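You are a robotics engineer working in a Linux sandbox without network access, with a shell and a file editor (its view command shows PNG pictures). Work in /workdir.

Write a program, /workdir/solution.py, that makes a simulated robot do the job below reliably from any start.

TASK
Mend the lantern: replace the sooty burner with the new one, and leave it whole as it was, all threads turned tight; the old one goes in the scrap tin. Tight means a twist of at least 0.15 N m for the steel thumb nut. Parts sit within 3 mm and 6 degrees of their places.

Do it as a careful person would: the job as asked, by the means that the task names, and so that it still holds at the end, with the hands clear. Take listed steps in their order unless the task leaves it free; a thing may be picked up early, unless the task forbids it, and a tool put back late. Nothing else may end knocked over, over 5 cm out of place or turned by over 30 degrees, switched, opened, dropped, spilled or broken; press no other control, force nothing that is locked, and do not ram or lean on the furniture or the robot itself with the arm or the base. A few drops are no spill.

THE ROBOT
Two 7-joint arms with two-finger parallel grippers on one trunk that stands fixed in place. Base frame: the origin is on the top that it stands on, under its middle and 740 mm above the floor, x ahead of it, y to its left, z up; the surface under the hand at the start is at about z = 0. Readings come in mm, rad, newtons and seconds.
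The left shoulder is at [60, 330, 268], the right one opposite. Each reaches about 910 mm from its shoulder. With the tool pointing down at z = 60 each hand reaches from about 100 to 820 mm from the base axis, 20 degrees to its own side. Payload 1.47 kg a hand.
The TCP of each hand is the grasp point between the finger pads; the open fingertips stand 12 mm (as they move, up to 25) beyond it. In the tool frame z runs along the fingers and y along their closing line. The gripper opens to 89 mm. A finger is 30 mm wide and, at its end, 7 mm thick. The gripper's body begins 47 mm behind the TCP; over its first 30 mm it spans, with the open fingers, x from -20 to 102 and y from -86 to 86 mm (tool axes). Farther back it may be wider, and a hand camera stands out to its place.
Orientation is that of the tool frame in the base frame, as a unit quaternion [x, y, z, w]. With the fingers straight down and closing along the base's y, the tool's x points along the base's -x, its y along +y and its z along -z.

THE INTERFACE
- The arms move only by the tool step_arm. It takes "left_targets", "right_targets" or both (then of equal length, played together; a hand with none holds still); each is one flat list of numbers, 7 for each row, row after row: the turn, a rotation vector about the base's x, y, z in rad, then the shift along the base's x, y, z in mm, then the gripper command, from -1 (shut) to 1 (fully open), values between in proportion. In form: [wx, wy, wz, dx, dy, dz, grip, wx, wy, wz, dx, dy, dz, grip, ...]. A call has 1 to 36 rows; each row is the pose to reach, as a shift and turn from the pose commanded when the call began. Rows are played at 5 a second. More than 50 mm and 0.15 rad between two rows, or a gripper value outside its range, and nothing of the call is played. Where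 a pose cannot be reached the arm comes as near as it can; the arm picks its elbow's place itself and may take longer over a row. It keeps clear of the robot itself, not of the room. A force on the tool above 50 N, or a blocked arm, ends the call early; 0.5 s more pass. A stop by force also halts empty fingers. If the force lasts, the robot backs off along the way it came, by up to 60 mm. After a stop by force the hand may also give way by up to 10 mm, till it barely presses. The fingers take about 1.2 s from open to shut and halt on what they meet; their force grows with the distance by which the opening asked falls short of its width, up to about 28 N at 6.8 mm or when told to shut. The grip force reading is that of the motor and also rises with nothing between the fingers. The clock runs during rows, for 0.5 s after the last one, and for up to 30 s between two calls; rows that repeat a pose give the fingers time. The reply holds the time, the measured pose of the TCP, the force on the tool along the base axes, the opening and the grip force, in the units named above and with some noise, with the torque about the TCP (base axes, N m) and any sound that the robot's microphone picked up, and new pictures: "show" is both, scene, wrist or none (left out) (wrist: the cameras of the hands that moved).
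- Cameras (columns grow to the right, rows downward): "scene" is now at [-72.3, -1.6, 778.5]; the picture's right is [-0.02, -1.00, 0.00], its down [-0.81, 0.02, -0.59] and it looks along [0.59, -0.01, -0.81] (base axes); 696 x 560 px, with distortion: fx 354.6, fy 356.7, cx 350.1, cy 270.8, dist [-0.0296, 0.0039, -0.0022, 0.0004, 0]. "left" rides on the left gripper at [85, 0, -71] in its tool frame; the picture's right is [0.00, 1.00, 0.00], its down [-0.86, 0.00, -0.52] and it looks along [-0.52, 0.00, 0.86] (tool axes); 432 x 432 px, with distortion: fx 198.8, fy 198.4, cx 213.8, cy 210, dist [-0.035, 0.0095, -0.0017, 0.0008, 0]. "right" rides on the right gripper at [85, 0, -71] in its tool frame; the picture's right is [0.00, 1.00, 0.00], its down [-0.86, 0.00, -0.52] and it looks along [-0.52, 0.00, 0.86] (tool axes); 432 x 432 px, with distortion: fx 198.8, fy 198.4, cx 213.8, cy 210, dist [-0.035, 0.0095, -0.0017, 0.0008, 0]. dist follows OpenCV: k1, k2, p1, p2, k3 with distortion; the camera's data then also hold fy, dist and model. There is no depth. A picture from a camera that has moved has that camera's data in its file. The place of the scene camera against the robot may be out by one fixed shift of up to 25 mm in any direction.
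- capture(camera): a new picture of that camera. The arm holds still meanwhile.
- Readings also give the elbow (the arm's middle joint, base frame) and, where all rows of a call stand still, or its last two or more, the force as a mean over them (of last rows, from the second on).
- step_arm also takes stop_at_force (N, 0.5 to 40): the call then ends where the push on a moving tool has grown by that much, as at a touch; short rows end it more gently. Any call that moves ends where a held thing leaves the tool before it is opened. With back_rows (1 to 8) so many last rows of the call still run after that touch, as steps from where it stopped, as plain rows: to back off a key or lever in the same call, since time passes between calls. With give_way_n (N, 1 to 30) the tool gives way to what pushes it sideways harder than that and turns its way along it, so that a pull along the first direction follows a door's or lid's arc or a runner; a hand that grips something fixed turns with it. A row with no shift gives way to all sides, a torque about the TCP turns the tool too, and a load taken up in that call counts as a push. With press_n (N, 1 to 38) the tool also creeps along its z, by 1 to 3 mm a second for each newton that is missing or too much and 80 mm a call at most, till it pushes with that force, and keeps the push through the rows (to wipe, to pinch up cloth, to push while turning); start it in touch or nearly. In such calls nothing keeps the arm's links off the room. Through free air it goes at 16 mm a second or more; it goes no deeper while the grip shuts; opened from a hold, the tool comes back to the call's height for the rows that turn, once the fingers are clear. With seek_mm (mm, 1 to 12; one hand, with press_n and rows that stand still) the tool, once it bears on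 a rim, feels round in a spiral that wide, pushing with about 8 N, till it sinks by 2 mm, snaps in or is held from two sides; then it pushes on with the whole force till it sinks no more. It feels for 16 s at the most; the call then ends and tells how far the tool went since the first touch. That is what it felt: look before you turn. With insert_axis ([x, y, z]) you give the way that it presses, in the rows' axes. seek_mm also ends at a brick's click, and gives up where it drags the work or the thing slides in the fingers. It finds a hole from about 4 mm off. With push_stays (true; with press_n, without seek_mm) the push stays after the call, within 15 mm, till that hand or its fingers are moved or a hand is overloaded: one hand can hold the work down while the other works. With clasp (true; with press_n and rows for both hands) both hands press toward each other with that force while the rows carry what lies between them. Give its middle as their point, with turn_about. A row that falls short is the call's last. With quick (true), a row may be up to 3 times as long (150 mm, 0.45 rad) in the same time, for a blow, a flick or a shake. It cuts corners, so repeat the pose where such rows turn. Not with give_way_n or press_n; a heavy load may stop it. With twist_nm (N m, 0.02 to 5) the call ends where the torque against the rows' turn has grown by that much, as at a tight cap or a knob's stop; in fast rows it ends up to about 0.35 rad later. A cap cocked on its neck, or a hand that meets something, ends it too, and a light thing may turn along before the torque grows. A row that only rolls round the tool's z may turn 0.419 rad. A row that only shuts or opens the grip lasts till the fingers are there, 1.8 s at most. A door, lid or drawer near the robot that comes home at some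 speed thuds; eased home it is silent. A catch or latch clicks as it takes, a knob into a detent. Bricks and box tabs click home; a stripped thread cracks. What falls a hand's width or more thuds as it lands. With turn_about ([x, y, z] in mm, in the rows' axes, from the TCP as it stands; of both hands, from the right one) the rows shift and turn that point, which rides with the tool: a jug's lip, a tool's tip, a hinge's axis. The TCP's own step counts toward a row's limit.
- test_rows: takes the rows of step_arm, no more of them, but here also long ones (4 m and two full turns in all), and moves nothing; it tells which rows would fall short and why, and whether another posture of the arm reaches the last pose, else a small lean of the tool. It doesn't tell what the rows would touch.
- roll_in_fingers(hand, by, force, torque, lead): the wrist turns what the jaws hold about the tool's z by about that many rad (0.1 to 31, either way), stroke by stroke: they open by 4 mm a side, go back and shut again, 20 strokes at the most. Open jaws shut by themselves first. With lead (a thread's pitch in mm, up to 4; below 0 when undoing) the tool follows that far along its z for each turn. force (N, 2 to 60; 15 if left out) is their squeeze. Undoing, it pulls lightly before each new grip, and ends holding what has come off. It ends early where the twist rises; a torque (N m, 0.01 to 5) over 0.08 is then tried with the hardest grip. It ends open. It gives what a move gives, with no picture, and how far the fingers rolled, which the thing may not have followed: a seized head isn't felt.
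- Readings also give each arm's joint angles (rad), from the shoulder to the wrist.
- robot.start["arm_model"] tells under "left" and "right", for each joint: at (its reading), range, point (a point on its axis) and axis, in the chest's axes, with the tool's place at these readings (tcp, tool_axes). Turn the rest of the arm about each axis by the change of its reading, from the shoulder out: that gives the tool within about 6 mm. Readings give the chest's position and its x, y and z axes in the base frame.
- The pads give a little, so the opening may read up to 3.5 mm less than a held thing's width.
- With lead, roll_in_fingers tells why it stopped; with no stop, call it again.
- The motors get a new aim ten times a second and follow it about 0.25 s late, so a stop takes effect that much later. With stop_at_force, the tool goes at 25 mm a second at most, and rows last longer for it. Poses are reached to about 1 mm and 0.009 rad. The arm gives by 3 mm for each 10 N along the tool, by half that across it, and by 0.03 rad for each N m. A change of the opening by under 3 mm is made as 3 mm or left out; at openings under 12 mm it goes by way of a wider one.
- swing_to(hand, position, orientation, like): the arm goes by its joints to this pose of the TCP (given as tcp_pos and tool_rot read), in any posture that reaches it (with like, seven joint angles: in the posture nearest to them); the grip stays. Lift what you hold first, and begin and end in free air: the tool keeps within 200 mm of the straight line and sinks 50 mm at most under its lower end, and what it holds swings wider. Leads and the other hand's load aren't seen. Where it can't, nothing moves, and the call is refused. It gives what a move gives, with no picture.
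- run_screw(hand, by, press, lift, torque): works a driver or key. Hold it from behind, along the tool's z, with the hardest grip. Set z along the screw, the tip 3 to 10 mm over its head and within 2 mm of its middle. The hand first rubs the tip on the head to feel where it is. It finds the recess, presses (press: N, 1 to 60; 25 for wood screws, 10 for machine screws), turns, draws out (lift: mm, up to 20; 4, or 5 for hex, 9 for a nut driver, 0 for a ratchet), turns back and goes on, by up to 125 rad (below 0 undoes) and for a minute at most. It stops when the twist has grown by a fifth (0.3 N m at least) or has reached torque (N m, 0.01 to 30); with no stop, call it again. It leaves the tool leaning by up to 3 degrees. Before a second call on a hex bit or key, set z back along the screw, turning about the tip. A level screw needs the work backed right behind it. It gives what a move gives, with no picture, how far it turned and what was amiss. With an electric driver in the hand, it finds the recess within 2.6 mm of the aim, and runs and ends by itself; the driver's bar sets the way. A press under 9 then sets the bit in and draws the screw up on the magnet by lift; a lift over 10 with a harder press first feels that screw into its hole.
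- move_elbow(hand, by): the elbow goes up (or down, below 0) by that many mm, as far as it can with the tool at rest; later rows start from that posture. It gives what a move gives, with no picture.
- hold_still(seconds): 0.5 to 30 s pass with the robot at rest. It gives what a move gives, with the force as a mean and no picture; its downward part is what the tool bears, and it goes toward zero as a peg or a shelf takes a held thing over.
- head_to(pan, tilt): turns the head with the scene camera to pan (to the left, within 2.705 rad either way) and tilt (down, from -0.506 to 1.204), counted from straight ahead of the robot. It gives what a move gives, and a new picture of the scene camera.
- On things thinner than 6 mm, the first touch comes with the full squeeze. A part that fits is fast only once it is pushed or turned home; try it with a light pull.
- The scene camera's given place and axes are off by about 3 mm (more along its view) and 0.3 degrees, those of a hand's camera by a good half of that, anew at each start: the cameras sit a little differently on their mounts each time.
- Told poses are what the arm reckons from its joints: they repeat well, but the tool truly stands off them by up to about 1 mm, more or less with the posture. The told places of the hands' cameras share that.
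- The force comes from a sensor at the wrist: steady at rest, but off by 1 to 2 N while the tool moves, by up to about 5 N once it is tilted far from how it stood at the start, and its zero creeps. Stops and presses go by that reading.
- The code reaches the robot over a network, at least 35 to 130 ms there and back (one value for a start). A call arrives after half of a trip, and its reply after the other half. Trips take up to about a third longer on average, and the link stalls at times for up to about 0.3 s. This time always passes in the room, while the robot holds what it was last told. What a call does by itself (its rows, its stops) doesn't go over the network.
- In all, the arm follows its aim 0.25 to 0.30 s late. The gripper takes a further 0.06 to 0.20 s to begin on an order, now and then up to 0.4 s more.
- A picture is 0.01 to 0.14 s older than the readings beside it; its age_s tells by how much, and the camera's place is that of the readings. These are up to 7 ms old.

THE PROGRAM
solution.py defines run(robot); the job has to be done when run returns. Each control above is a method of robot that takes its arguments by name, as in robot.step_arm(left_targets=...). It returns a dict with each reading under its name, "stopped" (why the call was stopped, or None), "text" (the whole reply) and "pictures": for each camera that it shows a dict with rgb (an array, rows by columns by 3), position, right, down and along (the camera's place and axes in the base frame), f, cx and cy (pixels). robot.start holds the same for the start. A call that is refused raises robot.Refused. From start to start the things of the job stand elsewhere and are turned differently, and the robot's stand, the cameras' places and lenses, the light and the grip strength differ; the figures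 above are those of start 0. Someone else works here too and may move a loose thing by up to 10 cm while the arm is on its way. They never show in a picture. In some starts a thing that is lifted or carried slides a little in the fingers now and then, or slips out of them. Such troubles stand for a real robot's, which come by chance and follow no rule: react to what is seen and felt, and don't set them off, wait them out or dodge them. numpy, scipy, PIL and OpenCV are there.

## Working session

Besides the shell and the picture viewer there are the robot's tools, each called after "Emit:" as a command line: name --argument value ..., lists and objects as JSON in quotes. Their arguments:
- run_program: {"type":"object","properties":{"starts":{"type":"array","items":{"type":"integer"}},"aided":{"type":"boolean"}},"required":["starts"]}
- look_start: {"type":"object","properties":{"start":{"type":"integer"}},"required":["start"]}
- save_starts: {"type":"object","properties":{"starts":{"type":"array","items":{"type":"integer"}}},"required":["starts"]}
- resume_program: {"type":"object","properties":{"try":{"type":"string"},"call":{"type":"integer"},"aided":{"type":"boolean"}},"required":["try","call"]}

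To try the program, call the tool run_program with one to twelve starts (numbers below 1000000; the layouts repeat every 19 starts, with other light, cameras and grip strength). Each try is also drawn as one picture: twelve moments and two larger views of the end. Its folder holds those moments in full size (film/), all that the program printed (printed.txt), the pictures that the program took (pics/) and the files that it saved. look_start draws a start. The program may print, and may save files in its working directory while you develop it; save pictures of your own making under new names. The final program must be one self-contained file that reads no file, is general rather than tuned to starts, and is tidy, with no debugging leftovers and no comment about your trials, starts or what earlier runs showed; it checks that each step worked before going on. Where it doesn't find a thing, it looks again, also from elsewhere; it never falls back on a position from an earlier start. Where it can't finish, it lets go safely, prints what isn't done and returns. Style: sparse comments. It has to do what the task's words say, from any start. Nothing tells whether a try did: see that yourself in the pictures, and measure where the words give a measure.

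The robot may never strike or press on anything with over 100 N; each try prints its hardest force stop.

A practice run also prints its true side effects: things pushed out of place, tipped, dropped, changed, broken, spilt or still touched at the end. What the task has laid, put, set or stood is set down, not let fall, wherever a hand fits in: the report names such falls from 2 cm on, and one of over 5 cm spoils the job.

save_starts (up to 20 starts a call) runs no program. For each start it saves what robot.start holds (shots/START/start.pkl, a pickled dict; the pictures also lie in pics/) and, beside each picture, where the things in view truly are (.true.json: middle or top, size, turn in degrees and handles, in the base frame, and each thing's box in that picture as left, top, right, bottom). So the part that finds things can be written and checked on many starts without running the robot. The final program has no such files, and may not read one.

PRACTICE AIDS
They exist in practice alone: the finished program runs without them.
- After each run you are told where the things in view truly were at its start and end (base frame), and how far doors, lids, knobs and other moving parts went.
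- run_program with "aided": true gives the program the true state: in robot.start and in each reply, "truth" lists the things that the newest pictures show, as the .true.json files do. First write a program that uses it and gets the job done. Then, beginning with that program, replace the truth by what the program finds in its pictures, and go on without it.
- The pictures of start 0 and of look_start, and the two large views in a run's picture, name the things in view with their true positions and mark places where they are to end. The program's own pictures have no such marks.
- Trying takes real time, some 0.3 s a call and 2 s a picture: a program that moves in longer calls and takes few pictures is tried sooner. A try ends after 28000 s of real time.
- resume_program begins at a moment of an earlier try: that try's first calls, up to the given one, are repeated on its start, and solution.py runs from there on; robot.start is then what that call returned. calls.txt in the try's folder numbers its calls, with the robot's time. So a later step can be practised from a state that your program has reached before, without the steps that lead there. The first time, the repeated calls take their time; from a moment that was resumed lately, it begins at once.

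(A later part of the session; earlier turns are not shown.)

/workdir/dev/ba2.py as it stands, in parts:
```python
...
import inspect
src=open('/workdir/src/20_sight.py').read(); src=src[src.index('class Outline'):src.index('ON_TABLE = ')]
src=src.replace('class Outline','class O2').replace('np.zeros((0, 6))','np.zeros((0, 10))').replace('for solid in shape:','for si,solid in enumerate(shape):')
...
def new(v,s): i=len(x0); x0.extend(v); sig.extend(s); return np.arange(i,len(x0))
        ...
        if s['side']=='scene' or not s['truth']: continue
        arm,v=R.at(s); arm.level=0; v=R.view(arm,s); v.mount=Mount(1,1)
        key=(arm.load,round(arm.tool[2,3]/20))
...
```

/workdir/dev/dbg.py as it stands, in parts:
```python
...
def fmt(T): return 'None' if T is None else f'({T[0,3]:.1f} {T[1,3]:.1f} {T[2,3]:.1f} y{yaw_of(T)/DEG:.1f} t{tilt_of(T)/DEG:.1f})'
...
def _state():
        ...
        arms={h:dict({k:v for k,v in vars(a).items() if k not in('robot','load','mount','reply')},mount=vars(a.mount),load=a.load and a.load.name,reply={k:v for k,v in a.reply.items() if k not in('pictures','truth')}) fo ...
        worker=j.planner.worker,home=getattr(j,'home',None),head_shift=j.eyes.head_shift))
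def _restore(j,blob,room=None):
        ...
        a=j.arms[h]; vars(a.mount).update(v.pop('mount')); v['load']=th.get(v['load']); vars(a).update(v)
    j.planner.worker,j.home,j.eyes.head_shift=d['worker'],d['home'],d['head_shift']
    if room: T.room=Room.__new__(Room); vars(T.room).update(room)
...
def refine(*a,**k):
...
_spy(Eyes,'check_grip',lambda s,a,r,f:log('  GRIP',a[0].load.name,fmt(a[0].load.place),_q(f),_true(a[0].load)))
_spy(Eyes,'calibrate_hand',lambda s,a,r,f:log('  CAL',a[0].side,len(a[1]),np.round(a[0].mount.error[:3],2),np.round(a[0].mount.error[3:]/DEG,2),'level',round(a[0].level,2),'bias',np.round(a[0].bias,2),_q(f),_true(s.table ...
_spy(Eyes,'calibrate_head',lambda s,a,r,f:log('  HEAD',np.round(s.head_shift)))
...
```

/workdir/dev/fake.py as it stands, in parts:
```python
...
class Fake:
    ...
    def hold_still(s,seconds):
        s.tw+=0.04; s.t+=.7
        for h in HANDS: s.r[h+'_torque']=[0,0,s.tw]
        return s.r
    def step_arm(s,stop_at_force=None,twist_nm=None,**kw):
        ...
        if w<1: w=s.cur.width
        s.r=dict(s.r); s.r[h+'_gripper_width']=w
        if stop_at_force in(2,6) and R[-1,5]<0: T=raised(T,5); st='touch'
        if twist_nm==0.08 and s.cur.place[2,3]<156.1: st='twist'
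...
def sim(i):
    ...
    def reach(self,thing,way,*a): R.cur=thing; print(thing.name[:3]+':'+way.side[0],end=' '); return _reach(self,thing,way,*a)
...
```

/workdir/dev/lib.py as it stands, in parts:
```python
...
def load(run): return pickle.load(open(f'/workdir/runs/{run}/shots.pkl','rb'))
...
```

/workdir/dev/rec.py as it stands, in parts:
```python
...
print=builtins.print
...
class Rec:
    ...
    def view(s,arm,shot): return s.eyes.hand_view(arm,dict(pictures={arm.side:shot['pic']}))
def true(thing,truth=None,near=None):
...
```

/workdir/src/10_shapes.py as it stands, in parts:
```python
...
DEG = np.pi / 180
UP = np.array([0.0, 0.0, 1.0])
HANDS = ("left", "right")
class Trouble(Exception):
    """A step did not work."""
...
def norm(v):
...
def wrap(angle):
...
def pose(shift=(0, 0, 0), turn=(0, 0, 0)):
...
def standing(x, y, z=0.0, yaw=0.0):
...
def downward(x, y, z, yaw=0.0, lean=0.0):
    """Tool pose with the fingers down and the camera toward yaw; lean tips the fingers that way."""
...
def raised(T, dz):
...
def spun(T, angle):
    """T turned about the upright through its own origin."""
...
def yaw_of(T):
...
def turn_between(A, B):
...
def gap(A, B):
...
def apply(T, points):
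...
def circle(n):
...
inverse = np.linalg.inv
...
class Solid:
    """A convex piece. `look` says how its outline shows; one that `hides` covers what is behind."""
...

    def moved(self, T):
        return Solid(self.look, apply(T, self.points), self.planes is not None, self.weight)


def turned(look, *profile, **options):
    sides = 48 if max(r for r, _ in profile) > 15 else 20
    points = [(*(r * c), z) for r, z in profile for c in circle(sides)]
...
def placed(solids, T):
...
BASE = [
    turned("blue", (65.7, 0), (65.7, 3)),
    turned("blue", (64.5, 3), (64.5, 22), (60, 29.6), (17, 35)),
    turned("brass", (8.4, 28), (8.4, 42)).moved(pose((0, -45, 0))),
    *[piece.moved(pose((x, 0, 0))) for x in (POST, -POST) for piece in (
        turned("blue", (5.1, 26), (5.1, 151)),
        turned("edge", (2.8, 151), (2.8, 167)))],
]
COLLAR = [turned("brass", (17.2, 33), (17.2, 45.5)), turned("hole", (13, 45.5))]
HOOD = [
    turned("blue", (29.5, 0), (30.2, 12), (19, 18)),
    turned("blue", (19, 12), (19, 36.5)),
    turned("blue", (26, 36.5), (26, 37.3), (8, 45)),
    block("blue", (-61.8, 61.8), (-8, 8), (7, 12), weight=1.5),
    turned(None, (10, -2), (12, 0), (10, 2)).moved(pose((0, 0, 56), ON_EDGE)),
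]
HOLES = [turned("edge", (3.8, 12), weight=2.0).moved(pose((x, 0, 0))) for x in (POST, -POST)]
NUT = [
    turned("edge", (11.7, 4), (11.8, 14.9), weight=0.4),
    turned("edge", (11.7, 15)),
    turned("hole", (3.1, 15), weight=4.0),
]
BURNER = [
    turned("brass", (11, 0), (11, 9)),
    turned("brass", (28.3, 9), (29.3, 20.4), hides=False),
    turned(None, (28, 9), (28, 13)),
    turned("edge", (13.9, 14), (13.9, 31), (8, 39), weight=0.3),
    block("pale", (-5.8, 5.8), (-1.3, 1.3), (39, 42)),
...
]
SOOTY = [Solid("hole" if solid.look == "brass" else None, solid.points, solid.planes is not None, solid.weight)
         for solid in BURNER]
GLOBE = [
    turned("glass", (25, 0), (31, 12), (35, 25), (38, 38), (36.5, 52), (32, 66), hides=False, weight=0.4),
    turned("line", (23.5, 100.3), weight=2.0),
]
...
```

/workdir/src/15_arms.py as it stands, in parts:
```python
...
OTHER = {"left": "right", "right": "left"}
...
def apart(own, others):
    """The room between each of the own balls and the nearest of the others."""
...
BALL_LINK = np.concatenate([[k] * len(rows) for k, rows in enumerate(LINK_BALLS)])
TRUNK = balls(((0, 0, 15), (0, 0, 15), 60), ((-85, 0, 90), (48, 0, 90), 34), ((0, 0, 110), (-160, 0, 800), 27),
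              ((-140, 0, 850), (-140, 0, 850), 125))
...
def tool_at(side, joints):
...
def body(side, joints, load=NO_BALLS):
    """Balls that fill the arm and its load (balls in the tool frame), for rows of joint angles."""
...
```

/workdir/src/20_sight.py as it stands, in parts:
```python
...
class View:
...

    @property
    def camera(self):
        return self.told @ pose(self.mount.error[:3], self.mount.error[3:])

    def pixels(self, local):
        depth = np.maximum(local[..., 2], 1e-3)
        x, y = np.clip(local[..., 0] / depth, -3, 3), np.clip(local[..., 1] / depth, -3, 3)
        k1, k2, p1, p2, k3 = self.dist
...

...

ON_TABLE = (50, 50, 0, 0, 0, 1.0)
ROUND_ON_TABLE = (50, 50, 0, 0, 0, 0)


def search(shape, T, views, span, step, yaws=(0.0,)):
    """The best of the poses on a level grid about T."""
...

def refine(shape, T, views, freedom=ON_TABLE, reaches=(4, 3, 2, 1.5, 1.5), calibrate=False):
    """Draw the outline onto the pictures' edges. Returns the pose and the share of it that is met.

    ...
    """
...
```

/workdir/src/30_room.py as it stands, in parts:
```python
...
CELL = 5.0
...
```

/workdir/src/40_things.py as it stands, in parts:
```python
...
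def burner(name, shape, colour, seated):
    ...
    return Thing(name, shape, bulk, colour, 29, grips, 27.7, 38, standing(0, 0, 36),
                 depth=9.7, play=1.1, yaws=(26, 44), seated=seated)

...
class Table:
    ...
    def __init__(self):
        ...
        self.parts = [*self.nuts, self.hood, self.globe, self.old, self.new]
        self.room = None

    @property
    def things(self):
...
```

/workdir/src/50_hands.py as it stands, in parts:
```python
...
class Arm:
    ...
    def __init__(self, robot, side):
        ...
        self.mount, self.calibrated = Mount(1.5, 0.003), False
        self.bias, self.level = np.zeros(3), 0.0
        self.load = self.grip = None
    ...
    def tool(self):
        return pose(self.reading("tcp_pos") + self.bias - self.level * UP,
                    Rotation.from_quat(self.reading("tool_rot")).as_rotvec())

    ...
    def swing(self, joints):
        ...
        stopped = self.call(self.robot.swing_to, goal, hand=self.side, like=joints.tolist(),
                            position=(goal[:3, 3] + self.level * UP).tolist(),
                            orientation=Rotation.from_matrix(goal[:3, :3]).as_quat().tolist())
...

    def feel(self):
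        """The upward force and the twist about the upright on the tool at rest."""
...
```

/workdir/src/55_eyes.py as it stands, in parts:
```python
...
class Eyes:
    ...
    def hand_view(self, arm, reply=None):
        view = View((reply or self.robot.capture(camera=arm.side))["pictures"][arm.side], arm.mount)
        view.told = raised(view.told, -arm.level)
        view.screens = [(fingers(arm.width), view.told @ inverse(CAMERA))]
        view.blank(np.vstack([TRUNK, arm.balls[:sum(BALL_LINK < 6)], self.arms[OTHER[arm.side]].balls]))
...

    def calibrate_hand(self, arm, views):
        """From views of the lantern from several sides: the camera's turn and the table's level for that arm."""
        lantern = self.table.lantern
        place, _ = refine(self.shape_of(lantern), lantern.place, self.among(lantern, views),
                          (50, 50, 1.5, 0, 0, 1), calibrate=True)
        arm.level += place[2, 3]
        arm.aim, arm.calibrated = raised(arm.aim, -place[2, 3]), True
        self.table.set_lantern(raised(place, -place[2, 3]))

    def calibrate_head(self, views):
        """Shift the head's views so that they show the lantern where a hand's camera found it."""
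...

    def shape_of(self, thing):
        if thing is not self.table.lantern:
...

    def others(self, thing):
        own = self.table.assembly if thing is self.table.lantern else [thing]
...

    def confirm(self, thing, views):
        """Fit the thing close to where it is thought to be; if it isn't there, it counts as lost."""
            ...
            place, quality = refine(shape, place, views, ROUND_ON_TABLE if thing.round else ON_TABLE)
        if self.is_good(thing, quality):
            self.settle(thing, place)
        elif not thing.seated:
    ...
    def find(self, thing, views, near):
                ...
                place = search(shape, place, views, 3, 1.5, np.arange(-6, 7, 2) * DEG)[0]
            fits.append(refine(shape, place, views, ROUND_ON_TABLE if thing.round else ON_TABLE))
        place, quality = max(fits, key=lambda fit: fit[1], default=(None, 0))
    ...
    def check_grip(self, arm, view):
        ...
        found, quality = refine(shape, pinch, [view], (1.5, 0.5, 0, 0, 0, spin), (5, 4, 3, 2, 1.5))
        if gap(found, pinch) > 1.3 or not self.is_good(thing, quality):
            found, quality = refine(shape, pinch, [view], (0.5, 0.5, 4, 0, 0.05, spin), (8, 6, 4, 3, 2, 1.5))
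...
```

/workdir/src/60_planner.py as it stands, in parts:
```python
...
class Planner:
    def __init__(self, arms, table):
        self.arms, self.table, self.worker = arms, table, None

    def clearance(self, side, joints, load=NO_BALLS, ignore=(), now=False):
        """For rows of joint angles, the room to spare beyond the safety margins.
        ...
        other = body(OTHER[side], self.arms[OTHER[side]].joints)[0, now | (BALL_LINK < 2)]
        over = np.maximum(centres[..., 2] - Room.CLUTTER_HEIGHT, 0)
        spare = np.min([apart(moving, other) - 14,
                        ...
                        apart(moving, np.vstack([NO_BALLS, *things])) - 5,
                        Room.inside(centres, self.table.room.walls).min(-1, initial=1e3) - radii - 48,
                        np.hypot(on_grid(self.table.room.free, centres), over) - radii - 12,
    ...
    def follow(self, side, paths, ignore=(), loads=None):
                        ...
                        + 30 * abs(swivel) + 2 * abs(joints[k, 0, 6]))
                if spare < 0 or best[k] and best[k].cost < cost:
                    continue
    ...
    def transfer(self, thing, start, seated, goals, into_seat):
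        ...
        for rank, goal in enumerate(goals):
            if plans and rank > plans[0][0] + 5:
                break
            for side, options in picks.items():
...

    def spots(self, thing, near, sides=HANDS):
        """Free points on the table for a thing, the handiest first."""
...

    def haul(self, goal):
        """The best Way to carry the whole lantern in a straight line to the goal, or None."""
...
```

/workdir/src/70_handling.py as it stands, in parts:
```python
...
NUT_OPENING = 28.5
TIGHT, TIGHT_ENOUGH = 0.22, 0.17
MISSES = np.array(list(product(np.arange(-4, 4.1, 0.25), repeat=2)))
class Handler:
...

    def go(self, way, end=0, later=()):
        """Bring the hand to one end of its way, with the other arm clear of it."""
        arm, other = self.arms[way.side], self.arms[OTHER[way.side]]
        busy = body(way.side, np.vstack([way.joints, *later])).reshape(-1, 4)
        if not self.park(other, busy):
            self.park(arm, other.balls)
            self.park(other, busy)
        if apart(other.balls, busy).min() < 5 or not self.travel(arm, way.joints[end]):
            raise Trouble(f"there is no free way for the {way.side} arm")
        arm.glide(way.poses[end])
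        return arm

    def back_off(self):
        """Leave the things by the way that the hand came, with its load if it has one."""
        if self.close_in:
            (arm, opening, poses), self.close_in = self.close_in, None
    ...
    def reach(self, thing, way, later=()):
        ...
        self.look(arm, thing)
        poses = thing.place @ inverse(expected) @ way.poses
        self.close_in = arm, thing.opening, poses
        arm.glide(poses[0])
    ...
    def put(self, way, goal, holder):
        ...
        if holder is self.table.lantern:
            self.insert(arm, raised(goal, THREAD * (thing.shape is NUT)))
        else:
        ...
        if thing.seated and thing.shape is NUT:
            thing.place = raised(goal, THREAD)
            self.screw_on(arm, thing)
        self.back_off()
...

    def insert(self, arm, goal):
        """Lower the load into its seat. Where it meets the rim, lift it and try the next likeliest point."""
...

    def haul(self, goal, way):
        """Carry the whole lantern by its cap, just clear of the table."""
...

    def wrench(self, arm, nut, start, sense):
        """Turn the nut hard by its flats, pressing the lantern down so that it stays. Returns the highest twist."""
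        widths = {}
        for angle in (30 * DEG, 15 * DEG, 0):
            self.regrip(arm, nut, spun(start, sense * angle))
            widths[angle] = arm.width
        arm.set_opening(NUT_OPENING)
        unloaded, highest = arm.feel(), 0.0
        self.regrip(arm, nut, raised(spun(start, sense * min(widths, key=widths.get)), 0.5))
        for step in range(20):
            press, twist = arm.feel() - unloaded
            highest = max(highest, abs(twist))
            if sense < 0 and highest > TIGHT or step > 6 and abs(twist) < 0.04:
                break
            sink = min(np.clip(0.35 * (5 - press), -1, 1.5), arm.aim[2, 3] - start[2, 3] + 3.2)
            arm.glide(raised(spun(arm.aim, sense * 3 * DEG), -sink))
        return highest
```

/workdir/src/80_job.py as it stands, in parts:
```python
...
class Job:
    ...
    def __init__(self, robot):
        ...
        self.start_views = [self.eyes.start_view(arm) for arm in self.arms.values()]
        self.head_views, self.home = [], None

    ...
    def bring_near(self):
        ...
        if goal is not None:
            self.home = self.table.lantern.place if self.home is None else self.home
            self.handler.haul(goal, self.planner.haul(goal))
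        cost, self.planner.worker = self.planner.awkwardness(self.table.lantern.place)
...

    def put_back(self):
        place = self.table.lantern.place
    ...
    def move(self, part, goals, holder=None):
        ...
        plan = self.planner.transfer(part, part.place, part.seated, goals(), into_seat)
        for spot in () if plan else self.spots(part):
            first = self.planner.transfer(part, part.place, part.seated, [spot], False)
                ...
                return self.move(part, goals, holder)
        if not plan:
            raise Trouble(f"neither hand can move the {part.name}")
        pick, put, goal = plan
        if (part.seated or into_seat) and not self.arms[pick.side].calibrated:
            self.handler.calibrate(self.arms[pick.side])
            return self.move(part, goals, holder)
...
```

```bash
cd /workdir
python - <<'E'
import re
def sub(f,a,b,n=1):
    s=open('src/'+f).read(); assert s.count(a)>=1,(f,a); open('src/'+f,'w').write(s.replace(a,b))
f='10_shapes.py'
sub(f,'''    turned("blue", (65.7, 0), (65.7, 3)),
    turned("blue", (64.5, 3), (64.5, 22), (60, 29.6), (17, 35)),
    turned("brass", (8.4, 28), (8.4, 42))''','''    turned("blue", (66, 0), (66, 3.7), (63, 24), (59.2, 29.2), (17, 35)),
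    turned("brass", (8.5, 28), (8.5, 41.3))''')
sub(f,'(5.1, 26), (5.1, 151)','(5.3, 26), (5.3, 151)')
sub(f,'turned("edge", (2.8, 151), (2.8, 167))','turned("edge", (2.85, 151), (2.85, 167), weight=2.0)')
sub(f,'(17.2, 33), (17.2, 45.5)), turned("hole", (13, 45.5))','(17.4, 33), (17.4, 45.3)), turned("hole", (13.4, 45.3))')
sub(f,'(29.5, 0), (30.2, 12)','(29.8, 0), (30.4, 12)')
sub(f,'(26, 36.5), (26, 37.3)','(25.9, 36.5), (25.9, 37.3)')
sub(f,'(-61.8, 61.8)','(-61.7, 61.7)'); sub(f,'(3.8, 12)','(3.6, 12)')
sub(f,'''(11.7, 4), (11.8, 14.9), weight=0.4),
    turned("edge", (11.7, 15)),
    turned("hole", (3.1, 15)''','''(11.7, 3.6), (12.1, 14.9), weight=0.4),
    turned("edge", (12, 15)),
    turned("hole", (3.2, 15)''')
sub(f,'(28.3, 9), (29.3, 20.4)','(28.3, 9.6), (29.3, 21.2)'); sub(f,'(28, 9), (28, 13)','(28, 9.6), (28, 13)')
sub(f,'(32, 66), hides=False, weight=0.4','(32, 66), weight=0.4'); sub(f,'(23.5, 100.3)','(23.6, 100.5)')
sub(f,'''    def moved(self, T):
        return Solid(self.look, apply(T, self.points), self.planes is not None, self.weight)
''','''    def moved(self, T):
        return Solid(self.look, apply(T, self.points), self.planes is not None, self.weight)

    def looking(self, look):
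        return Solid(look, self.points, self.planes is not None, self.weight)
''')
sub(f,'''SOOTY = [Solid("hole" if solid.look == "brass" else None, solid.points, solid.planes is not None, solid.weight)
         for solid in BURNER]''','''SOOTY = [solid.looking("hole" if solid.look == "brass" else None) for solid in BURNER]''')
f='50_hands.py'
sub(f,'self.bias, self.level = np.zeros(3), 0.0','self.bias = np.zeros(3)')
sub(f,'''self.bias - self.level * UP,
                    Rotation''','self.bias, Rotation')
sub(f,'(goal[:3, 3] + self.level * UP).tolist()','goal[:3, 3].tolist()')
f='55_eyes.py'
sub(f,'''        view.told = raised(view.told, -arm.level)
''','')
s=open('src/'+f).read()
a=s.index('    def calibrate_hand'); b=s.index('    def calibrate_head')
s=s[:a]+'''    def calibrate_hand(self, arm, views):
        """Fit the turn of a hand's camera to views of the lantern from several sides."""
        lantern = self.table.lantern
        shape, views = self.shape_of(lantern, firm=True), self.among(lantern, views)
        self.settle(lantern, refine(shape, lantern.place, views, calibrate=True)[0])
        arm.calibrated = True

'''+s[b:]
a=s.index('    def shape_of'); b=s.index('    def others')
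s=s[:a]+'''    def shape_of(self, thing, firm=False):
        """The lantern comes with its parts. These have play, so in its firm shape they only hide it."""
        if thing is not self.table.lantern:
            return thing.shape
        bare = not (self.table.old.seated or self.table.new.seated)
        return BASE + COLLAR * bare + [solid.looking(None) if firm or part.shape is GLOBE else solid
                                       for part in self.table.seated
                                       for solid in placed(part.shape, inverse(thing.place) @ part.place)]

'''+s[b:]
a=s.index('    def confirm'); b=s.index('        if self.is_good(thing, quality):\n            self.settle(thing, place)')
s=s[:a]+'''    def fit(self, thing, place, views):
        shift, turn = (1, 0.02) if thing.seated else (50, 0.04)
        return refine(self.shape_of(thing, firm=True), place, views, (shift, shift, 0, 0, 0, 0 if thing.round else turn))

    def confirm(self, thing, views):
        """Fit the thing close to where it is thought to be; if it isn't there, it counts as lost."""
        place, views = thing.place, self.among(thing, views)
        if not thing.seated:
            plain = not thing.round and not any(arm.load for arm in self.arms.values())
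            place = search(self.shape_of(thing), place, views, 7.5, 1.5, np.arange(-15, 16, 3) * DEG if plain else (0,))[0]
        place, quality = self.fit(thing, place, views)
'''+s[b:]
s=s.replace('fits.append(refine(shape, place, views, ROUND_ON_TABLE if thing.round else ON_TABLE))','fits.append(self.fit(thing, place, views))')
a=s.index('        if gap(found, pinch) > 1.3')
s=s[:a]+'''        slid, slid_quality = refine(shape, pinch, [view], (0.5, 0.5, 4, 0, 0.05, spin), (8, 6, 4, 3, 2, 1.5))
        if (pinch - slid)[2, 3] > 1.5 and slid_quality > quality - 0.02 or slid_quality > quality + 0.1:
            found, quality = slid, slid_quality
        if self.is_good(thing, quality):
            thing.place = found @ held
            arm.grip = inverse(thing.place) @ arm.tool
'''
open('src/'+f,'w').write(s)
f='20_sight.py'
sub(f,'''ON_TABLE = (50, 50, 0, 0, 0, 1.0)
ROUND_ON_TABLE = (50, 50, 0, 0, 0, 0)


''',''); sub(f,'freedom=ON_TABLE','freedom=(50, 50, 0, 0, 0, 1)')
E
sed -i "s/src.index('ON_TABLE = ')/src.index('def search')/; s/arm.level=0; //" dev/ba2.py; sed -i "s/'level',round(a\[0\].level,2),//" dev/dbg.py
cat > dev/r7.py <<'E'
from rec import *
E={}
for run in sys.argv[1:]:
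    R=Rec(run); T=R.T; L=T.lantern; last=None; M={h:copy(a.mount) for h,a in R.job.arms.items()}; done=set(); hand=[s for s in R.shots if s['side']!='scene']; prev=None
    def at(s):
        arm,v=R.at(s); lv=getattr(arm,'level',0); v.mount=M[arm.side]
        if arm.load: arm.load.place=raised(arm.load.place,0); arm.grip=inverse(arm.load.place)@arm.tool
        return arm,v
    for k,s in enumerate(hand):
        arm,v=at(s)
        if arm.calibrated and arm.side not in done:
            done.add(arm.side); vs=[at(x)[1] for x in hand[k-3:k]]; R.eyes.calibrate_hand(arm,vs); print(run,arm.side,M[arm.side].error[:3],M[arm.side].error[3:]/DEG); arm,v=at(s)
        tl=true(L)
        if tl is None or gap(standing(*arm.tool[:2,3]),tl)>110 or not arm.calibrated: continue
        key=(arm.load,round(arm.tool[2,3]/20))
        if arm.load and key==last: continue
        last=key; out=''
        Rz=standing(0,0,0,yaw_of(arm.tool))[:2,:2]
        if arm.load:
            th=arm.load; R.eyes.check_grip(arm,v); eh=(th.place-true(th))[:3,3]; T.set_lantern(prev)
        try: R.eyes.confirm(L,[v])
        except Trouble: out+=' LOST'
        prev=P=L.place; q=R.eyes.fit(L,P,R.eyes.among(L,[v]))[1]
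        if arm.load: out+=f' hand {eh.round(1)} rel {((eh-(P@th.seat-tl@th.seat)[:3,3])[:2]@Rz).round(1)}'
        for p in T.seated:
            if p.shape is NUT or (p is T.new or p is T.old) and len(T.seated)==1:
                N,qn=refine(p.shape,P@p.seat,R.eyes.among(p,[v]),(3,3,0,0,0,0 if p.round else .03))
                if qn>.7 and gap(standing(*arm.tool[:2,3]),standing(*N[:2,3]))<45:
                    e=(P@p.seat-N)[:2,3]@Rz; out+=f' {p.name[:3]} {e.round(1)}'; E.setdefault(p.name[-3:],[]).append(e)
        print(f'  {s["n"]} {arm.side[0]} z{arm.tool[2,3]:.0f} y{wrap(yaw_of(arm.tool)-yaw_of(tl))/DEG:5.0f} [{len(T.seated)}] {(arm.load.name if arm.load else "")[:5]:5} q{q:.2f} {(P-tl)[:2,3].round(1)} dyaw {wrap(yaw_of(P)-yaw_of(tl))/DEG:4.1f}',out)
for k,e in E.items(): print(k,np.mean(e,0),np.std(e,0))
E
python dev/r7.py 025_start0 025_start3 025_start17 025_start11
```

```text
025_start0 left [ 0.79 -0.26 -2.13] [-0.1   0.06  0.  ]
  36 l z256 y  180 [5]       q0.96 [1.1 0.6] dyaw -0.3  fir [ 0.3 -0.1]
  130 l z256 y  179 [4]       q0.81 [ 1.1 -0.1] dyaw -1.0  sec [ 0.4 -0.6]
  228 l z267 y  178 [3]       q0.92 [0.5 0.4] dyaw  0.0 
  251 l z212 y  150 [2]       q0.81 [ 0.5 -0. ] dyaw -0.1 
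  274 l z245 y  145 [1]       q0.85 [0.5 0. ] dyaw -0.3  soo [-0.8 -0.5]
  307 l z245 y -145 [0] new b q0.85 [0.5 0.6] dyaw  0.0  hand [ 0.5 -0.5  0. ] rel [-1.  -0.4]
  313 l z98 y -146 [0] new b q0.71 [ 0.1 -0.3] dyaw -1.1  hand [ 1.1 -0.1  0.4] rel [ 0.6 -0.9]
  339 l z245 y -144 [1]       q0.83 [0.6 0.6] dyaw  0.1  new [ 0.3 -0.5]
  353 l z202 y  150 [1] globe q0.81 [0.3 0.3] dyaw -0.0  hand [ 0.5 -0.1  0.7] rel [ 0.2 -0.4]
  359 l z167 y  150 [1] globe q0.82 [0.2 0. ] dyaw -0.1  hand [-0.8 -0.3  0.6] rel [-1.  -0.3]
  365 l z212 y  150 [2]       q0.82 [0.5 0.1] dyaw -0.0 
  380 l z268 y  180 [2] hood  q0.82 [0.4 0.4] dyaw -0.3  hand [ 0.1 -0.   0.6] rel [-0.5 -0.2]
  385 l z237 y  179 [2] hood  q0.86 [0.4 0.5] dyaw -0.4  hand [-0.1  0.2  0.5] rel [-0.6 -0.1]
  399 l z268 y  179 [3]       q0.89 [0.2 0.4] dyaw -0.2 
  414 l z256 y -136 [3] first q0.84 [0.2 0.7] dyaw -0.3  hand [ 0.7 -0.7  0.2] rel [-1.4 -1.1]
  419 l z200 y -137 [3] first q0.88 [0.4 0.4] dyaw -0.3  hand [ 0.5 -0.6 -0.6] rel [-1.2 -0.6]
  553 l z256 y -156 [4]       q0.90 [0.5 0. ] dyaw  0.1  LOST fir [ 0.2 -0. ]
025_start3 left [ 0.25 -0.92 -2.56] [-0.1  -0.13 -0.19]
  68 l z257 y    0 [5]       q0.81 [ 1.3 -0.8] dyaw -0.5  fir [0.  0.5]
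  161 l z256 y   -3 [4]       q0.95 [ 0.8 -0.4] dyaw -1.4  sec [0.1 1.2]
  255 l z268 y   -1 [3]       q0.88 [ 0.7 -0.3] dyaw -0.3 
  277 l z212 y   30 [2]       q0.78 [ 0.3 -0.1] dyaw -0.1 
  301 l z245 y   35 [1]       q0.87 [0.9 0.1] dyaw  0.0 
  333 l z245 y   35 [0] new b q0.88 [1.3 0.1] dyaw -0.2  hand [ 0.3  0.1 -0.2] rel [-0.5 -0.8]
  339 l z99 y   35 [0] new b q0.76 [ 0.1 -0. ] dyaw -0.6  hand [-0.2 -0.  -0.2] rel [-0.2 -0.3]
  389 l z246 y   34 [1]       q0.87 [ 1.  -0.1] dyaw -0.0  new [0.7 0. ]
  403 l z202 y   30 [1] globe q0.79 [ 0.2 -0.2] dyaw -0.3  hand [0.4 0.3 0.3] rel [-0.4  0.4]
  411 l z212 y   31 [2]       q0.80 [0.5 0. ] dyaw -0.1 
  427 l z268 y    1 [2] hood  q0.85 [ 1.5 -0. ] dyaw -0.9  hand [ 0.8 -0.4  0.5] rel [ 0.4 -0.7]
  434 l z268 y   -0 [3]       q0.89 [ 0.9 -0.1] dyaw -0.1 
  447 l z256 y   45 [3] first q0.80 [1.4 0.3] dyaw  0.2  hand [-0.6  0.1 -0. ] rel [-1.2 -1.9]
  452 l z201 y   45 [3] first q0.75 [1.3 0.3] dyaw -0.1  hand [-0.  -0.2 -0.1] rel [-0.4 -1.3]
  604 l z256 y   63 [4]       q0.80 [ 0.8 -1.8] dyaw -0.1  LOST fir [0.8 1.2]
025_start17 right [ 0.58  0.35 -0.04] [0.01 0.08 0.02]
  37 r z255 y  180 [5]       q0.97 [-0.8  1. ] dyaw  0.0  fir [-0.4 -0.3]
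  149 r z255 y  179 [4]       q0.80 [-0.9  1.3] dyaw -1.4  sec [-0.1 -1. ]
  244 r z267 y  178 [3]       q0.95 [-0.5  0.4] dyaw -0.0 
  266 r z211 y  -30 [2]       q0.84 [-1.1  0.3] dyaw -0.2 
  291 r z244 y  -35 [1]       q0.85 [-1.2  0.1] dyaw -0.3 
  322 r z245 y  145 [0] new b q0.87 [-0.6  0.3] dyaw -0.2  hand [-0.3  0.3 -0.2] rel [0.2 0.2]
  330 r z245 y  145 [1]       q0.87 [-0.5  0.2] dyaw -0.1  new [ 0.4 -0.5]
  345 r z201 y  -30 [1] globe q0.81 [-0.8 -0.2] dyaw -0.9  hand [-0.2  0.1 -0.1] rel [-0.4 -0.5]
  351 r z165 y  -30 [1] globe q0.76 [-1.   0.2] dyaw -0.2  hand [-0.7  0.1  0.1] rel [-0.3 -0.1] new [1.2 1. ]
  357 r z211 y  -30 [2]       q0.82 [-1.   0.2] dyaw -0.2 
  371 r z267 y  180 [2] hood  q0.89 [-0.5  0.4] dyaw -0.1  hand [0.3 0.5 0.2] rel [0.9 0.1]
  378 r z268 y  180 [3]       q0.91 [-0.6  0.6] dyaw -0.0 
  393 r z255 y -135 [3] first q0.84 [-1.2  0.6] dyaw  0.1  hand [-0.9  0.3  0.1] rel [ 0.  -0.4]
  398 r z200 y -136 [3] first q0.85 [-0.8  0.2] dyaw  0.4  hand [-0.1 -0.2 -0.6] rel [ 0.5 -0.5]
  498 r z256 y -156 [4]       q0.92 [-0.8  1.3] dyaw -0.2  LOST fir [-0.2 -0.2]
  512 r z255 y -136 [4] secon q0.85 [-0.2  1. ] dyaw  0.2  hand [-0.4  0.8  0.2] rel [-0.3 -0.3]
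  656 r z256 y -115 [5]       q0.85 [0.2 0.9] dyaw  0.1  LOST sec [ 0.  -0.2]
025_start11 left [-1.    0.98  1.62] [-0.08 -0.03  0.  ]
  43 l z255 y -180 [5]       q0.97 [1.7 0.6] dyaw  0.0  fir [-0.6  0. ]
  138 l z255 y  180 [4]       q0.82 [ 1.6 -0.1] dyaw -0.0  sec [-0.5  0.1]
  233 l z268 y  178 [3]       q0.90 [ 1.8 -0.6] dyaw -0.3 
  257 l z211 y -150 [2]       q0.83 [ 1.4 -0.6] dyaw  0.2 
025_start11 right [-0.19  1.25 -1.41] [-0.1   0.14  0.07]
  289 r z243 y  -35 [1]       q0.86 [1.3 0.9] dyaw  0.1 
  325 r z243 y   35 [0] new b q0.88 [0.8 0.9] dyaw  0.4  hand [ 0.4  1.1 -0.3] rel [0.2 0.3]
  331 r z97 y   34 [0] new b q0.73 [ 1.2 -0. ] dyaw  0.2  hand [0.4 0.6 0.6] rel [0.7 0.8]
  381 r z244 y   32 [1]       q0.90 [0.6 1.1] dyaw  0.3  new [1.4 0. ]
  394 l z202 y -150 [1] globe q0.85 [ 1.5 -0.1] dyaw -0.4  hand [0.2 0.9 0.7] rel [-1.  -1.4]
  400 l z166 y -152 [1] globe q0.82 [ 0.9 -1. ] dyaw  0.2  hand [-0.6 -0.5  0. ] rel [-0.4 -1.5] new [ 1.5 -0.7]
  406 l z211 y -152 [2]       q0.82 [ 1.4 -0.5] dyaw  0.3 
  421 l z267 y -180 [2] hood  q0.85 [ 2.2 -0.4] dyaw -0.5  hand [ 0.7  0.2 -0.2] rel [ 0.2 -1.6]
  426 l z236 y  176 [2] hood  q0.88 [ 2.1 -0.3] dyaw -0.2  hand [0.5 0.1 0.4] rel [ 0.5 -1.6]
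  505 l z268 y  176 [2] hood  q0.84 [ 2.2 -0.4] dyaw -0.6  hand [1.2 0.  0.8] rel [ 0.1 -1.1]
  510 l z236 y  179 [2] hood  q0.88 [ 1.9 -0.5] dyaw -0.5  hand [0.2 0.3 0.4] rel [ 0.2 -1.8]
  516 l z268 y  180 [3]       q0.88 [ 1.9 -0.6] dyaw  0.2 
  531 l z256 y -136 [3] first q0.84 [1.6 0.1] dyaw  0.2  hand [0.2 0.7 0.1] rel [-0.9 -1.1]
  536 l z200 y -135 [3] first q0.85 [ 1.5 -0.4] dyaw  0.4  hand [ 0.4  0.6 -0.5] rel [-1.  -0.6]
  615 l z256 y -135 [3] first q0.83 [ 1.9 -0.3] dyaw  0.3  hand [-0.  -0.2 -0.1] rel [-0.4 -1.7]
  620 l z200 y -135 [3] first q0.86 [ 1.2 -0.2] dyaw  0.3  hand [ 0.5 -0.  -0.3] rel [-0.1 -0.4]
  699 l z256 y -135 [3] first q0.83 [ 1.9 -0.3] dyaw  0.3  hand [ 0.5 -0.1 -0. ] rel [-0.3 -1.1]
  704 l z200 y -135 [3] first q0.86 [ 1.3 -0.3] dyaw  0.3  hand [ 0.1 -0.  -0.3] rel [-0.3 -0.8]
  849 l z255 y -113 [4]       q0.87 [ 1.6 -0.3] dyaw  0.2  LOST fir [-0.6  0.2]
  862 l z255 y   46 [4] secon q0.88 [ 0.8 -0.5] dyaw -0.1  hand [-0.3 -0.8 -0.3] rel [-1.1  0.4]
  867 l z200 y   46 [4] secon q0.92 [ 0.5 -0.8] dyaw -0.2  hand [ 0.4 -1.2 -0.1] rel [-0.5 -0.4]
  971 l z255 y   24 [5]       q0.90 [1.1 0.1] dyaw -0.0  LOST
nut [-0.05  0.06] [0.4  0.59]
ner [ 0.66 -0.17] [0.73 0.55]
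```

```bash
cd /workdir && cat > dev/ed.py <<'E'
def sub(f,a,b):
    import glob
    f=glob.glob(f'/workdir/src/{f}*')[0]; s=open(f).read(); assert s.count(a)==1,(f,a,s.count(a)); open(f,'w').write(s.replace(a,b))
def span(f,a,b,new):
    import glob
    f=glob.glob(f'/workdir/src/{f}*')[0]; s=open(f).read(); i=s.index(a); j=s.index(b,i) if b else len(s); open(f,'w').write(s[:i]+new+s[j:])
E
python - <<'E'
import sys; sys.path.insert(0,'dev')
from ed import *
sub('70','TIGHT, TIGHT_ENOUGH = 0.22, 0.17','TIGHT, TIGHT_ENOUGH = 0.21, 0.175')
sub('70','self.insert(arm, raised(goal, THREAD * (thing.shape is NUT)))','''goal = raised(goal, THREAD * (thing.shape is NUT))
            self.insert(arm, inverse(holder.place) @ goal)''')
sub('70','''            thing.place = raised(goal, THREAD)
''','')
span('70','    def insert','    def haul','''    def insert(self, arm, seat):
        """Lower the load into its seat. Where it meets the rim, lift it and try the next likeliest point."""
        thing, lantern = arm.load, self.table.lantern
        chance = (1 + (norm(MISSES) / 1.4) ** 2) ** -2
        fits = 1 / (1 + (cdist(MISSES, MISSES) / thing.play) ** 4)
        arm.ease(raised(lantern.place @ seat @ arm.grip, thing.depth + 5))
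        for _ in range(20):
            self.look(arm, lantern)
            goal = lantern.place @ seat
            tool = pose((*MISSES[np.argmax(fits @ chance)], 0)) @ goal @ arm.grip
            arm.glide(raised(tool, thing.depth + 3.5), 2)
            if arm.glide(raised(tool, -5), thing.play, stop_at_force=2 if thing.shape is NUT else 3):
                break
            *miss, height = (thing.place - goal)[:3, 3]
            if height < 2.6:
                return
            chance *= 1 - 0.97 / (1 + (norm(MISSES - miss) / thing.play) ** 6)
            arm.glide(raised(arm.aim, max(thing.depth - height, 0) + 3.5), 2, rest=1)
        raise Trouble(f"the {thing.name} does not go into its seat")

''')
span('70','    def wrench',None,'''    def wrench(self, arm, nut, start, sense):
        """Turn the nut hard by its flats, pressing the lantern down so that it stays.

        Returns the twist that was reached at least twice.
        """
        widths = {}
        for angle in (30 * DEG, 15 * DEG, 0):
            self.regrip(arm, nut, spun(start, sense * angle))
            widths[angle] = arm.width
        arm.set_opening(NUT_OPENING)
        unloaded, twists, press = arm.rest(), [0.0], 0.0
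        self.regrip(arm, nut, raised(spun(start, sense * min(widths, key=widths.get)), 0.5))
        arm.glide(raised(arm.aim, -1))
        for step in range(8):
            sink = min(0.6 * (int(press < 4) - int(press > 7)), arm.aim[2, 3] - start[2, 3] + 3.2)
            arm.glide(raised(spun(arm.aim, sense * 3 * DEG), -sink))
            press, twist = arm.strain - unloaded
            twists.append(-sense * twist)
            if sorted(twists)[-2] > TIGHT if sense < 0 else step > 2 and max(twists[-2:]) < 0.06:
                break
        return sorted(twists)[-2]
''')
span('50','    def feel',None,'''    def rest(self):
        self.call(self.robot.hold_still, self.aim, seconds=0.8)
        return self.strain
''')
sub('50','''    @property
    def tool(self):''','''    @property
    def strain(self):
        """The upward force on the tool, and the twist about the upright."""
        return np.array([self.reading("contact_force")[2], self.reading("torque")[2]])

    @property
    def tool(self):''')
sub('40','depth=9.7, play=1.1','depth=9.7, play=0.9')
sub('40','''        self.room = None
''','''        self.room = None
        self.home = None        # where the lantern stood when it was first touched
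''')
sub('70','''        poses = thing.place @ inverse(expected) @ way.poses
''','''        if self.table.home is None:
            self.table.home = self.table.lantern.place
        poses = thing.place @ inverse(expected) @ way.poses
''')
sub('80','self.head_views, self.home = [], None','self.head_views = []')
sub('80','''            self.home = self.table.lantern.place if self.home is None else self.home
''','')
span('80','    def put_back','    def spots','''    def is_home(self):
        place, home = self.table.lantern.place, self.table.home
        return gap(place, home) < 25 and norm(turn_between(place, home)) < 15 * DEG

    def put_back(self):
        if not self.is_home():
            self.handler.haul(self.table.home)
        if self.table.lantern.lost or not self.is_home():
            raise Trouble("the lantern did not arrive")

''')
sub('80','self.handler.haul(goal, self.planner.haul(goal))','self.handler.haul(goal)')
sub('70','def haul(self, goal, way):','def haul(self, goal):')
sub('70','''        lantern = self.table.lantern
        arm, poses = self.reach(lantern, way)''','''        lantern, way = self.table.lantern, self.planner.haul(goal)
        if not way:
            raise Trouble("there is no free way for the lantern")
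        arm, poses = self.reach(lantern, way)''')
E
sed -i "s/home=getattr(j,'home',None)/home=j.table.home/; s/j.planner.worker,j.home,/j.planner.worker,j.table.home,/" dev/dbg.py
python - <<'E'
s=open('/workdir/dev/fake.py').read()
s=s.replace("""s.tw+=0.04; s.t+=.7
        for h in HANDS: s.r[h+'_torque']=[0,0,s.tw]""","""s.t+=.7
        for h in HANDS: s.r[h+'_torque']=[0,0,0]""").replace("s.r[h+'_gripper_width']=w\n","s.r[h+'_gripper_width']=w; s.r[h+'_torque']=[0,0,.25]\n").replace("stop_at_force in(2,6)","stop_at_force in(2,3,6)")
open('/workdir/dev/fake.py','w').write(s)
E
(python dev/fake.py 12 0 & python dev/fake.py 9 3; wait) 2>&1 | cut -c1-250
```

```text
12 fir:r sec:r hoo:r glo:r soo:r soo:l While trying to put the sooty burner in the scrap tin: there is no free way for the left arm
soo:l While trying to put the sooty burner in the scrap tin: there is no free way for the left arm
soo:l While trying to put the sooty burner in the scrap tin: there is no free way for the left arm
soo:l While trying to put the sooty burner in the scrap tin: there is no free way for the left arm
soo:l While trying to put the sooty burner in the scrap tin: there is no free way for the left arm
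soo:l While trying to put the sooty burner in the scrap tin: there is no free way for the left arm
Not done: put the sooty burner in the scrap tin; fit the new burner; fit the globe; fit the hood; fit the first thumb nut; fit the second thumb nut; stand the lantern where it stood; move the hands clear
    calls 223 pics 21 t 363 cpu 16 [  3.  -1. -16.]
9 lan:r fir:l sec:l hoo:l glo:l soo:l new:r glo:l hoo:l fir:l sec:l lan:l The lantern is mended.
    calls 463 pics 48 t 770 cpu 27 [-6.  2. -2.]
0 fir:l sec:l hoo:l glo:l soo:l new:l glo:l hoo:l fir:l sec:l The lantern is mended.
    calls 425 pics 41 t 700 cpu 24 [-11.   3. -11.]
3 lan:r fir:l sec:l hoo:l glo:l soo:l new:l glo:l hoo:l fir:l sec:l lan:l The lantern is mended.
    calls 463 pics 45 t 776 cpu 24 [ 4.  1. -7.]
```

```bash
cd /workdir && cat > dev/p2.py <<'E'
from fake import *
_route=Planner.route; seen=[]
def route(self,side,goal):
    r=_route(self,side,goal)
    if r is None and not seen:
        seen.append(1); a=self.arms[side]; o=self.arms[OTHER[side]]
        print('\nNOROUTE',side,a.joints,fmt(a.tool),goal,fmt(tool_at(side,goal)),'other',o.joints,fmt(o.tool),self.clearance(side,np.array([a.joints,goal]),a.load_balls,[a.load],True),'\n',self.table.room.edges,'\n',self.table.room.walls,[(t.name,fmt(t.place)) for t in self.table.things])
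        im=np.dstack([np.clip(self.table.room.free*3,0,200)*(self.table.room.margin>0)]*3).astype(np.uint8); im=cv2.resize(im,None,fx=2,fy=2)
        def dr(B,c):
            for b in B: p=(b[:2]-GRID[0,0])/CELL*2; cv2.circle(im,(int(p[1]),int(p[0])),int(b[3]/CELL*2),c,1)
        dr(a.balls,(255,0,0)); dr(body(side,goal)[0],(0,160,0)); dr(o.balls,(0,0,255)); dr(TRUNK[:-1],(0,0,0))
        for t in self.table.things: dr(t.balls_at(t.place),(0,255,255))
        cv2.imwrite('/tmp/o.png',im[::-1,::-1])
    return r
Planner.route=route
def go(self,way,end=0,later=(),f=Handler.go):
    try: return f(self,way,end,later)
    except Trouble:
        print('\nGO',end,fmt(way.poses[end]),way.joints,[ (h,fmt(a.tool),a.joints) for h,a in self.arms.items()],len(self.planner.rests(OTHER[way.side],body(way.side,np.vstack([way.joints,*later])).reshape(-1,4))),self.table.room.walls); sys.exit()
Handler.go=go
sim(int(sys.argv[1]))
E
python dev/p2.py 12
```

```text
12 fir:r sec:r hoo:r glo:r soo:r soo:l 
NOROUTE left [-0.52 -0.11  0.    1.7   0.    1.55  0.  ] (440.9 550.5 390.1 y30.0 t180.0) [ 1.15  0.6   0.    1.59  0.    0.95 -0.67] (309.6 -225.3 97.0 y-104.0 t180.0) other [ 0.79 -0.11  0.    1.7   0.    1.55  0.  ] (370.8 -19.2 389.7 y45.0 t180.0) [46.26 29.19] 
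 [[  0.69   0.72 960.  ]
 [ -0.72   0.69 365.  ]
 [ -0.69  -0.72 430.  ]
 [  0.72  -0.69 535.  ]] 
 [[  0.69   0.72 960.  ]
 [ -0.72   0.69 365.  ]
 [ -0.69  -0.72 430.  ]
 [  0.72  -0.69 535.  ]] [('lantern', '(291.0 74.0 0.0 y-139.0 t0.0)'), ('scrap tin', '(95.0 -116.0 0.0 y-170.0 t0.0)'), ('first thumb nut', '(414.6 -50.3 0.0 y-139.0 t0.0)'), ('second thumb nut', '(309.6 -85.3 0.0 y-49.0 t0.0)'), ('hood', '(274.6 264.7 0.0 y-139.0 t0.0)'), ('globe', '(239.6 -50.3 0.0 y-139.0 t0.0)'), ('sooty burner', '(309.6 -225.3 0.0 y-139.0 t0.0)'), ('new burner', '(145.5 185.6 0.0 y-114.0 t0.0)')]

GO 0 (309.6 -225.3 97.0 y-104.0 t180.0) [[ 1.15  0.6   0.    1.59  0.    0.95 -0.67]
 [ 1.15  0.68  0.    1.61  0.    0.85 -0.67]
 [ 1.15  0.62  0.    1.6   0.    0.92 -0.67]
 [ 1.15  0.57  0.    1.57  0.    1.   -0.67]] [('left', '(440.9 550.5 390.1 y30.0 t180.0)', array([-0.52, -0.11,  0.  ,  1.7 ,  0.  ,  1.55,  0.  ])), ('right', '(370.8 -19.2 389.7 y45.0 t180.0)', array([ 0.79, -0.11,  0.  ,  1.7 ,  0.  ,  1.55,  0.  ]))] 7 [[  0.69   0.72 960.  ]
 [ -0.72   0.69 365.  ]
 [ -0.69  -0.72 430.  ]
 [  0.72  -0.69 535.  ]]
```

```bash
cd /workdir && cat > dev/p3.py <<'E'
from lib import *
for r in (150,170,190,200,217,240):
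  for z in (30,53,120,256):
    q,ok=postures('right',downward(60+r*.16,-330+r*.987,z,1.4)); own=body('right',q); link=BALL_LINK
    hand, root = own[:, link > 4, None], own[:, None, link < 3]
    f = norm(hand[..., :3] - root[..., :3]) - hand[..., 3] - root[..., 3]
    print(r,z,q[0],ok,f.min().round(),apart(own[:,link>1],TRUNK).min().round())
s=load('024_start12')['start']; print([j['range'] for j in s['arm_model']['right']['joints']] if 'joints' in s['arm_model']['right'] else s['arm_model']['right'])
E
python dev/p3.py
```

```text
150 30 [ 1.41 -1.02  0.    3.38  0.    0.78  0.01] [False] -23.0 51.0
150 53 [ 1.41 -1.21  0.    3.35  0.    1.    0.01] [False] -17.0 58.0
150 120 [ 1.41 -1.37  0.    3.2   0.    1.32  0.01] [False] 26.0 98.0
150 256 [ 1.41 -1.26  0.    2.78  0.    1.63  0.01] [ True] 63.0 127.0
170 30 [ 1.41 -0.75  0.    3.3   0.    0.59  0.01] [False] -3.0 37.0
170 53 [ 1.41 -0.94  0.    3.28  0.    0.8   0.01] [False] 2.0 45.0
170 120 [ 1.41 -1.19  0.    3.15  0.    1.18  0.01] [False] 39.0 89.0
170 256 [ 1.41 -1.17  0.    2.76  0.    1.56  0.01] [ True] 79.0 120.0
190 30 [ 1.41 -0.58  0.    3.23  0.    0.49  0.01] [False] 17.0 25.0
190 53 [ 1.41 -0.75  0.    3.21  0.    0.68  0.01] [False] 21.0 35.0
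190 120 [ 1.41 -1.03  0.    3.1   0.    1.07  0.01] [False] 52.0 81.0
190 256 [ 1.41 -1.08  0.    2.73  0.    1.49  0.01] [ True] 95.0 106.0
200 30 [ 1.41 -0.51  0.    3.19  0.    0.46  0.01] [False] 27.0 21.0
200 53 [ 1.41 -0.67  0.    3.18  0.    0.63  0.01] [False] 31.0 31.0
200 120 [ 1.41 -0.95  0.    3.08  0.    1.02  0.01] [False] 59.0 77.0
200 256 [ 1.41 -1.03  0.    2.71  0.    1.46  0.01] [ True] 104.0 98.0
217 30 [ 1.41 -0.42  0.    3.13  0.    0.42  0.01] [False] 43.0 16.0
217 53 [ 1.41 -0.56  0.    3.12  0.    0.58  0.01] [False] 46.0 26.0
217 120 [ 1.41 -0.84  0.    3.03  0.    0.95  0.01] [False] 72.0 61.0
217 256 [ 1.41 -0.96  0.    2.68  0.    1.42  0.01] [ True] 119.0 86.0
240 30 [ 1.41 -0.31  0.    3.06  0.    0.4   0.01] [False] 64.0 16.0
240 53 [ 1.41 -0.44  0.    3.05  0.    0.53  0.01] [False] 67.0 26.0
240 120 [ 1.41 -0.7   0.    2.96  0.    0.88  0.01] [False] 89.0 39.0
240 256 [ 1.41 -0.86  0.    2.64  0.    1.36  0.01] [ True] 140.0 71.0
{'at': [0.94161, -0.28746, -0.26843, 1.77378, -0.07505, 1.64724, -2.46249], 'range': [[-3.05433, 3.05433], [-2.02458, 2.05949], [-3.05433, 3.05433], [-0.05236, 3.15905], [-3.05433, 3.05433], [-1.65806, 3.10669], [-3.05433, 3.05433]], 'point': [[60.0, -330.0, 0.0], [60.0, -330.0, 0.0], [11.1, -397.2, 281.0], [50.9, -366.1, 295.4], [316.1, -160.1, 398.0], [316.1, -160.1, 398.0], [375.1, -112.5, 300.8]], 'axis': [[0.0, 0.0, 1.0], [-0.8085, 0.5885, 0.0], [-0.1669, -0.2293, 0.959], [-0.6298, 0.7731, 0.0752], [0.7767, 0.6255, 0.0745], [-0.6273, 0.7788, 0.0005], [-0.0018, -0.0008, -1.0]], 'slides': [False, False, False, False, False, False, False], 'tcp': [374.9, -112.6, 151.0], 'tool_axes': [[-1.0, 0.001, 0.0018], [0.001, 1.0, -0.0008], [-0.0018, -0.0008, -1.0]]}
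```

```bash
cd /workdir && python - <<'E'
import sys; sys.path.insert(0,'dev')
from ed import *
sub('60','''        self.arms, self.table, self.worker = arms, table, None
''','''        self.arms, self.table, self.worker = arms, table, None
        self.dead_ends = []         # (side, tool pose) to which no route was found
''')
sub('60','''        over = np.maximum(centres''','''        wall_margin = max(48 - 5 * len(self.dead_ends), 25)
        over = np.maximum(centres''')
sub('60','- radii - 48,','- radii - wall_margin,')
sub('60','''                if spare < 0 or best[k]''','''                cost += 150 * sum(side == tried and min(gap(T, end) for T in paths[k]) < 40
                                  for tried, end in self.dead_ends)
                if spare < 0 or best[k]''')
sub('60','''            if plans and rank > plans[0][0] + 5:
                break''','''            if any(rank > found + 5 and cost < 220 or rank > found + 30 for found, cost, _ in plans):
                break''')
span('70','    def go(','    def back_off','''    def go(self, way, end=0, later=()):
        """Bring the hand to one end of its way, with the other arm clear of it."""
        arm, other = self.arms[way.side], self.arms[OTHER[way.side]]
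        sweep = np.linspace(arm.joints, way.joints[end], 6)
        for joints in ([*sweep, *later], sweep, sweep[3:], []):
            busy = body(way.side, np.vstack([way.joints, *joints])).reshape(-1, 4)
            if not len(joints):
                self.park(arm, other.balls)
            if (self.park(other, busy) or apart(other.balls, busy).min() > 5) and self.travel(arm, way.joints[end]):
                arm.glide(way.poses[end])
                return arm
        self.planner.dead_ends.append((way.side, way.poses[end]))
        raise Trouble(f"there is no free way for the {way.side} arm")

''')
span('80','        for spot in () if plan else self.spots(part):','        pick, put, goal = plan','''        if not plan:
            spot = self.planner.stopover(part, self.spots(part), goals(), into_seat)
            self.move(part, lambda: [spot])
            return self.move(part, goals, holder)
''')
sub('60','''    def spots(self''','''    def stopover(self, thing, spots, goals, into_seat):
        """The best of the spots at which to change the grip or the hand on the way to one of the goals."""
        options = []
        for spot in spots:
            first = len(options) < 8 and self.transfer(thing, thing.place, thing.seated, [spot], False)
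            second = first and self.transfer(thing, spot, False, goals, into_seat)
            if second:
                options.append((sum(way.cost for way in first[:2] + second[:2]), spot))
        if not options:
            raise Trouble(f"neither hand can move the {thing.name}")
        return min(options, key=lambda option: option[0])[1]

    def spots(self''')
E
cat > dev/q0.py <<'E'
def probe(job):
    job.survey(); H=job.handler; a=job.arms['right']; R=a.robot
    q,ok=postures('right',downward(60+300,-330,200,0)); H.travel(a,q[0])
    for r in (270,255,240,225,215,205):
        for z in (30,53,100):
            d=(downward(60+r,-330,z,0)-a.aim)[:3,3]
            t=R.r.test_rows(right_targets=[0,0,0,*map(float,d),1]); print(r,z,postures('right',downward(60+r,-330,z,0))[0][0,3].round(2),t['text'][:200].replace('\n',' '))
    for r in (260,245,230,220):
        a.glide(downward(60+r,-330,53,0),15); print(r,a.joints,fmt(a.tool))
E
python dev/mk.py dev/q0.py; python dev/fake.py 12 | cut -c1-200
```

```text
85259
12 fir:r sec:r hoo:r glo:r soo:r soo:l new:r glo:r hoo:r fir:r sec:r The lantern is mended.
    calls 468 pics 44 t 775 cpu 28 [  3.  -1. -16.]
```

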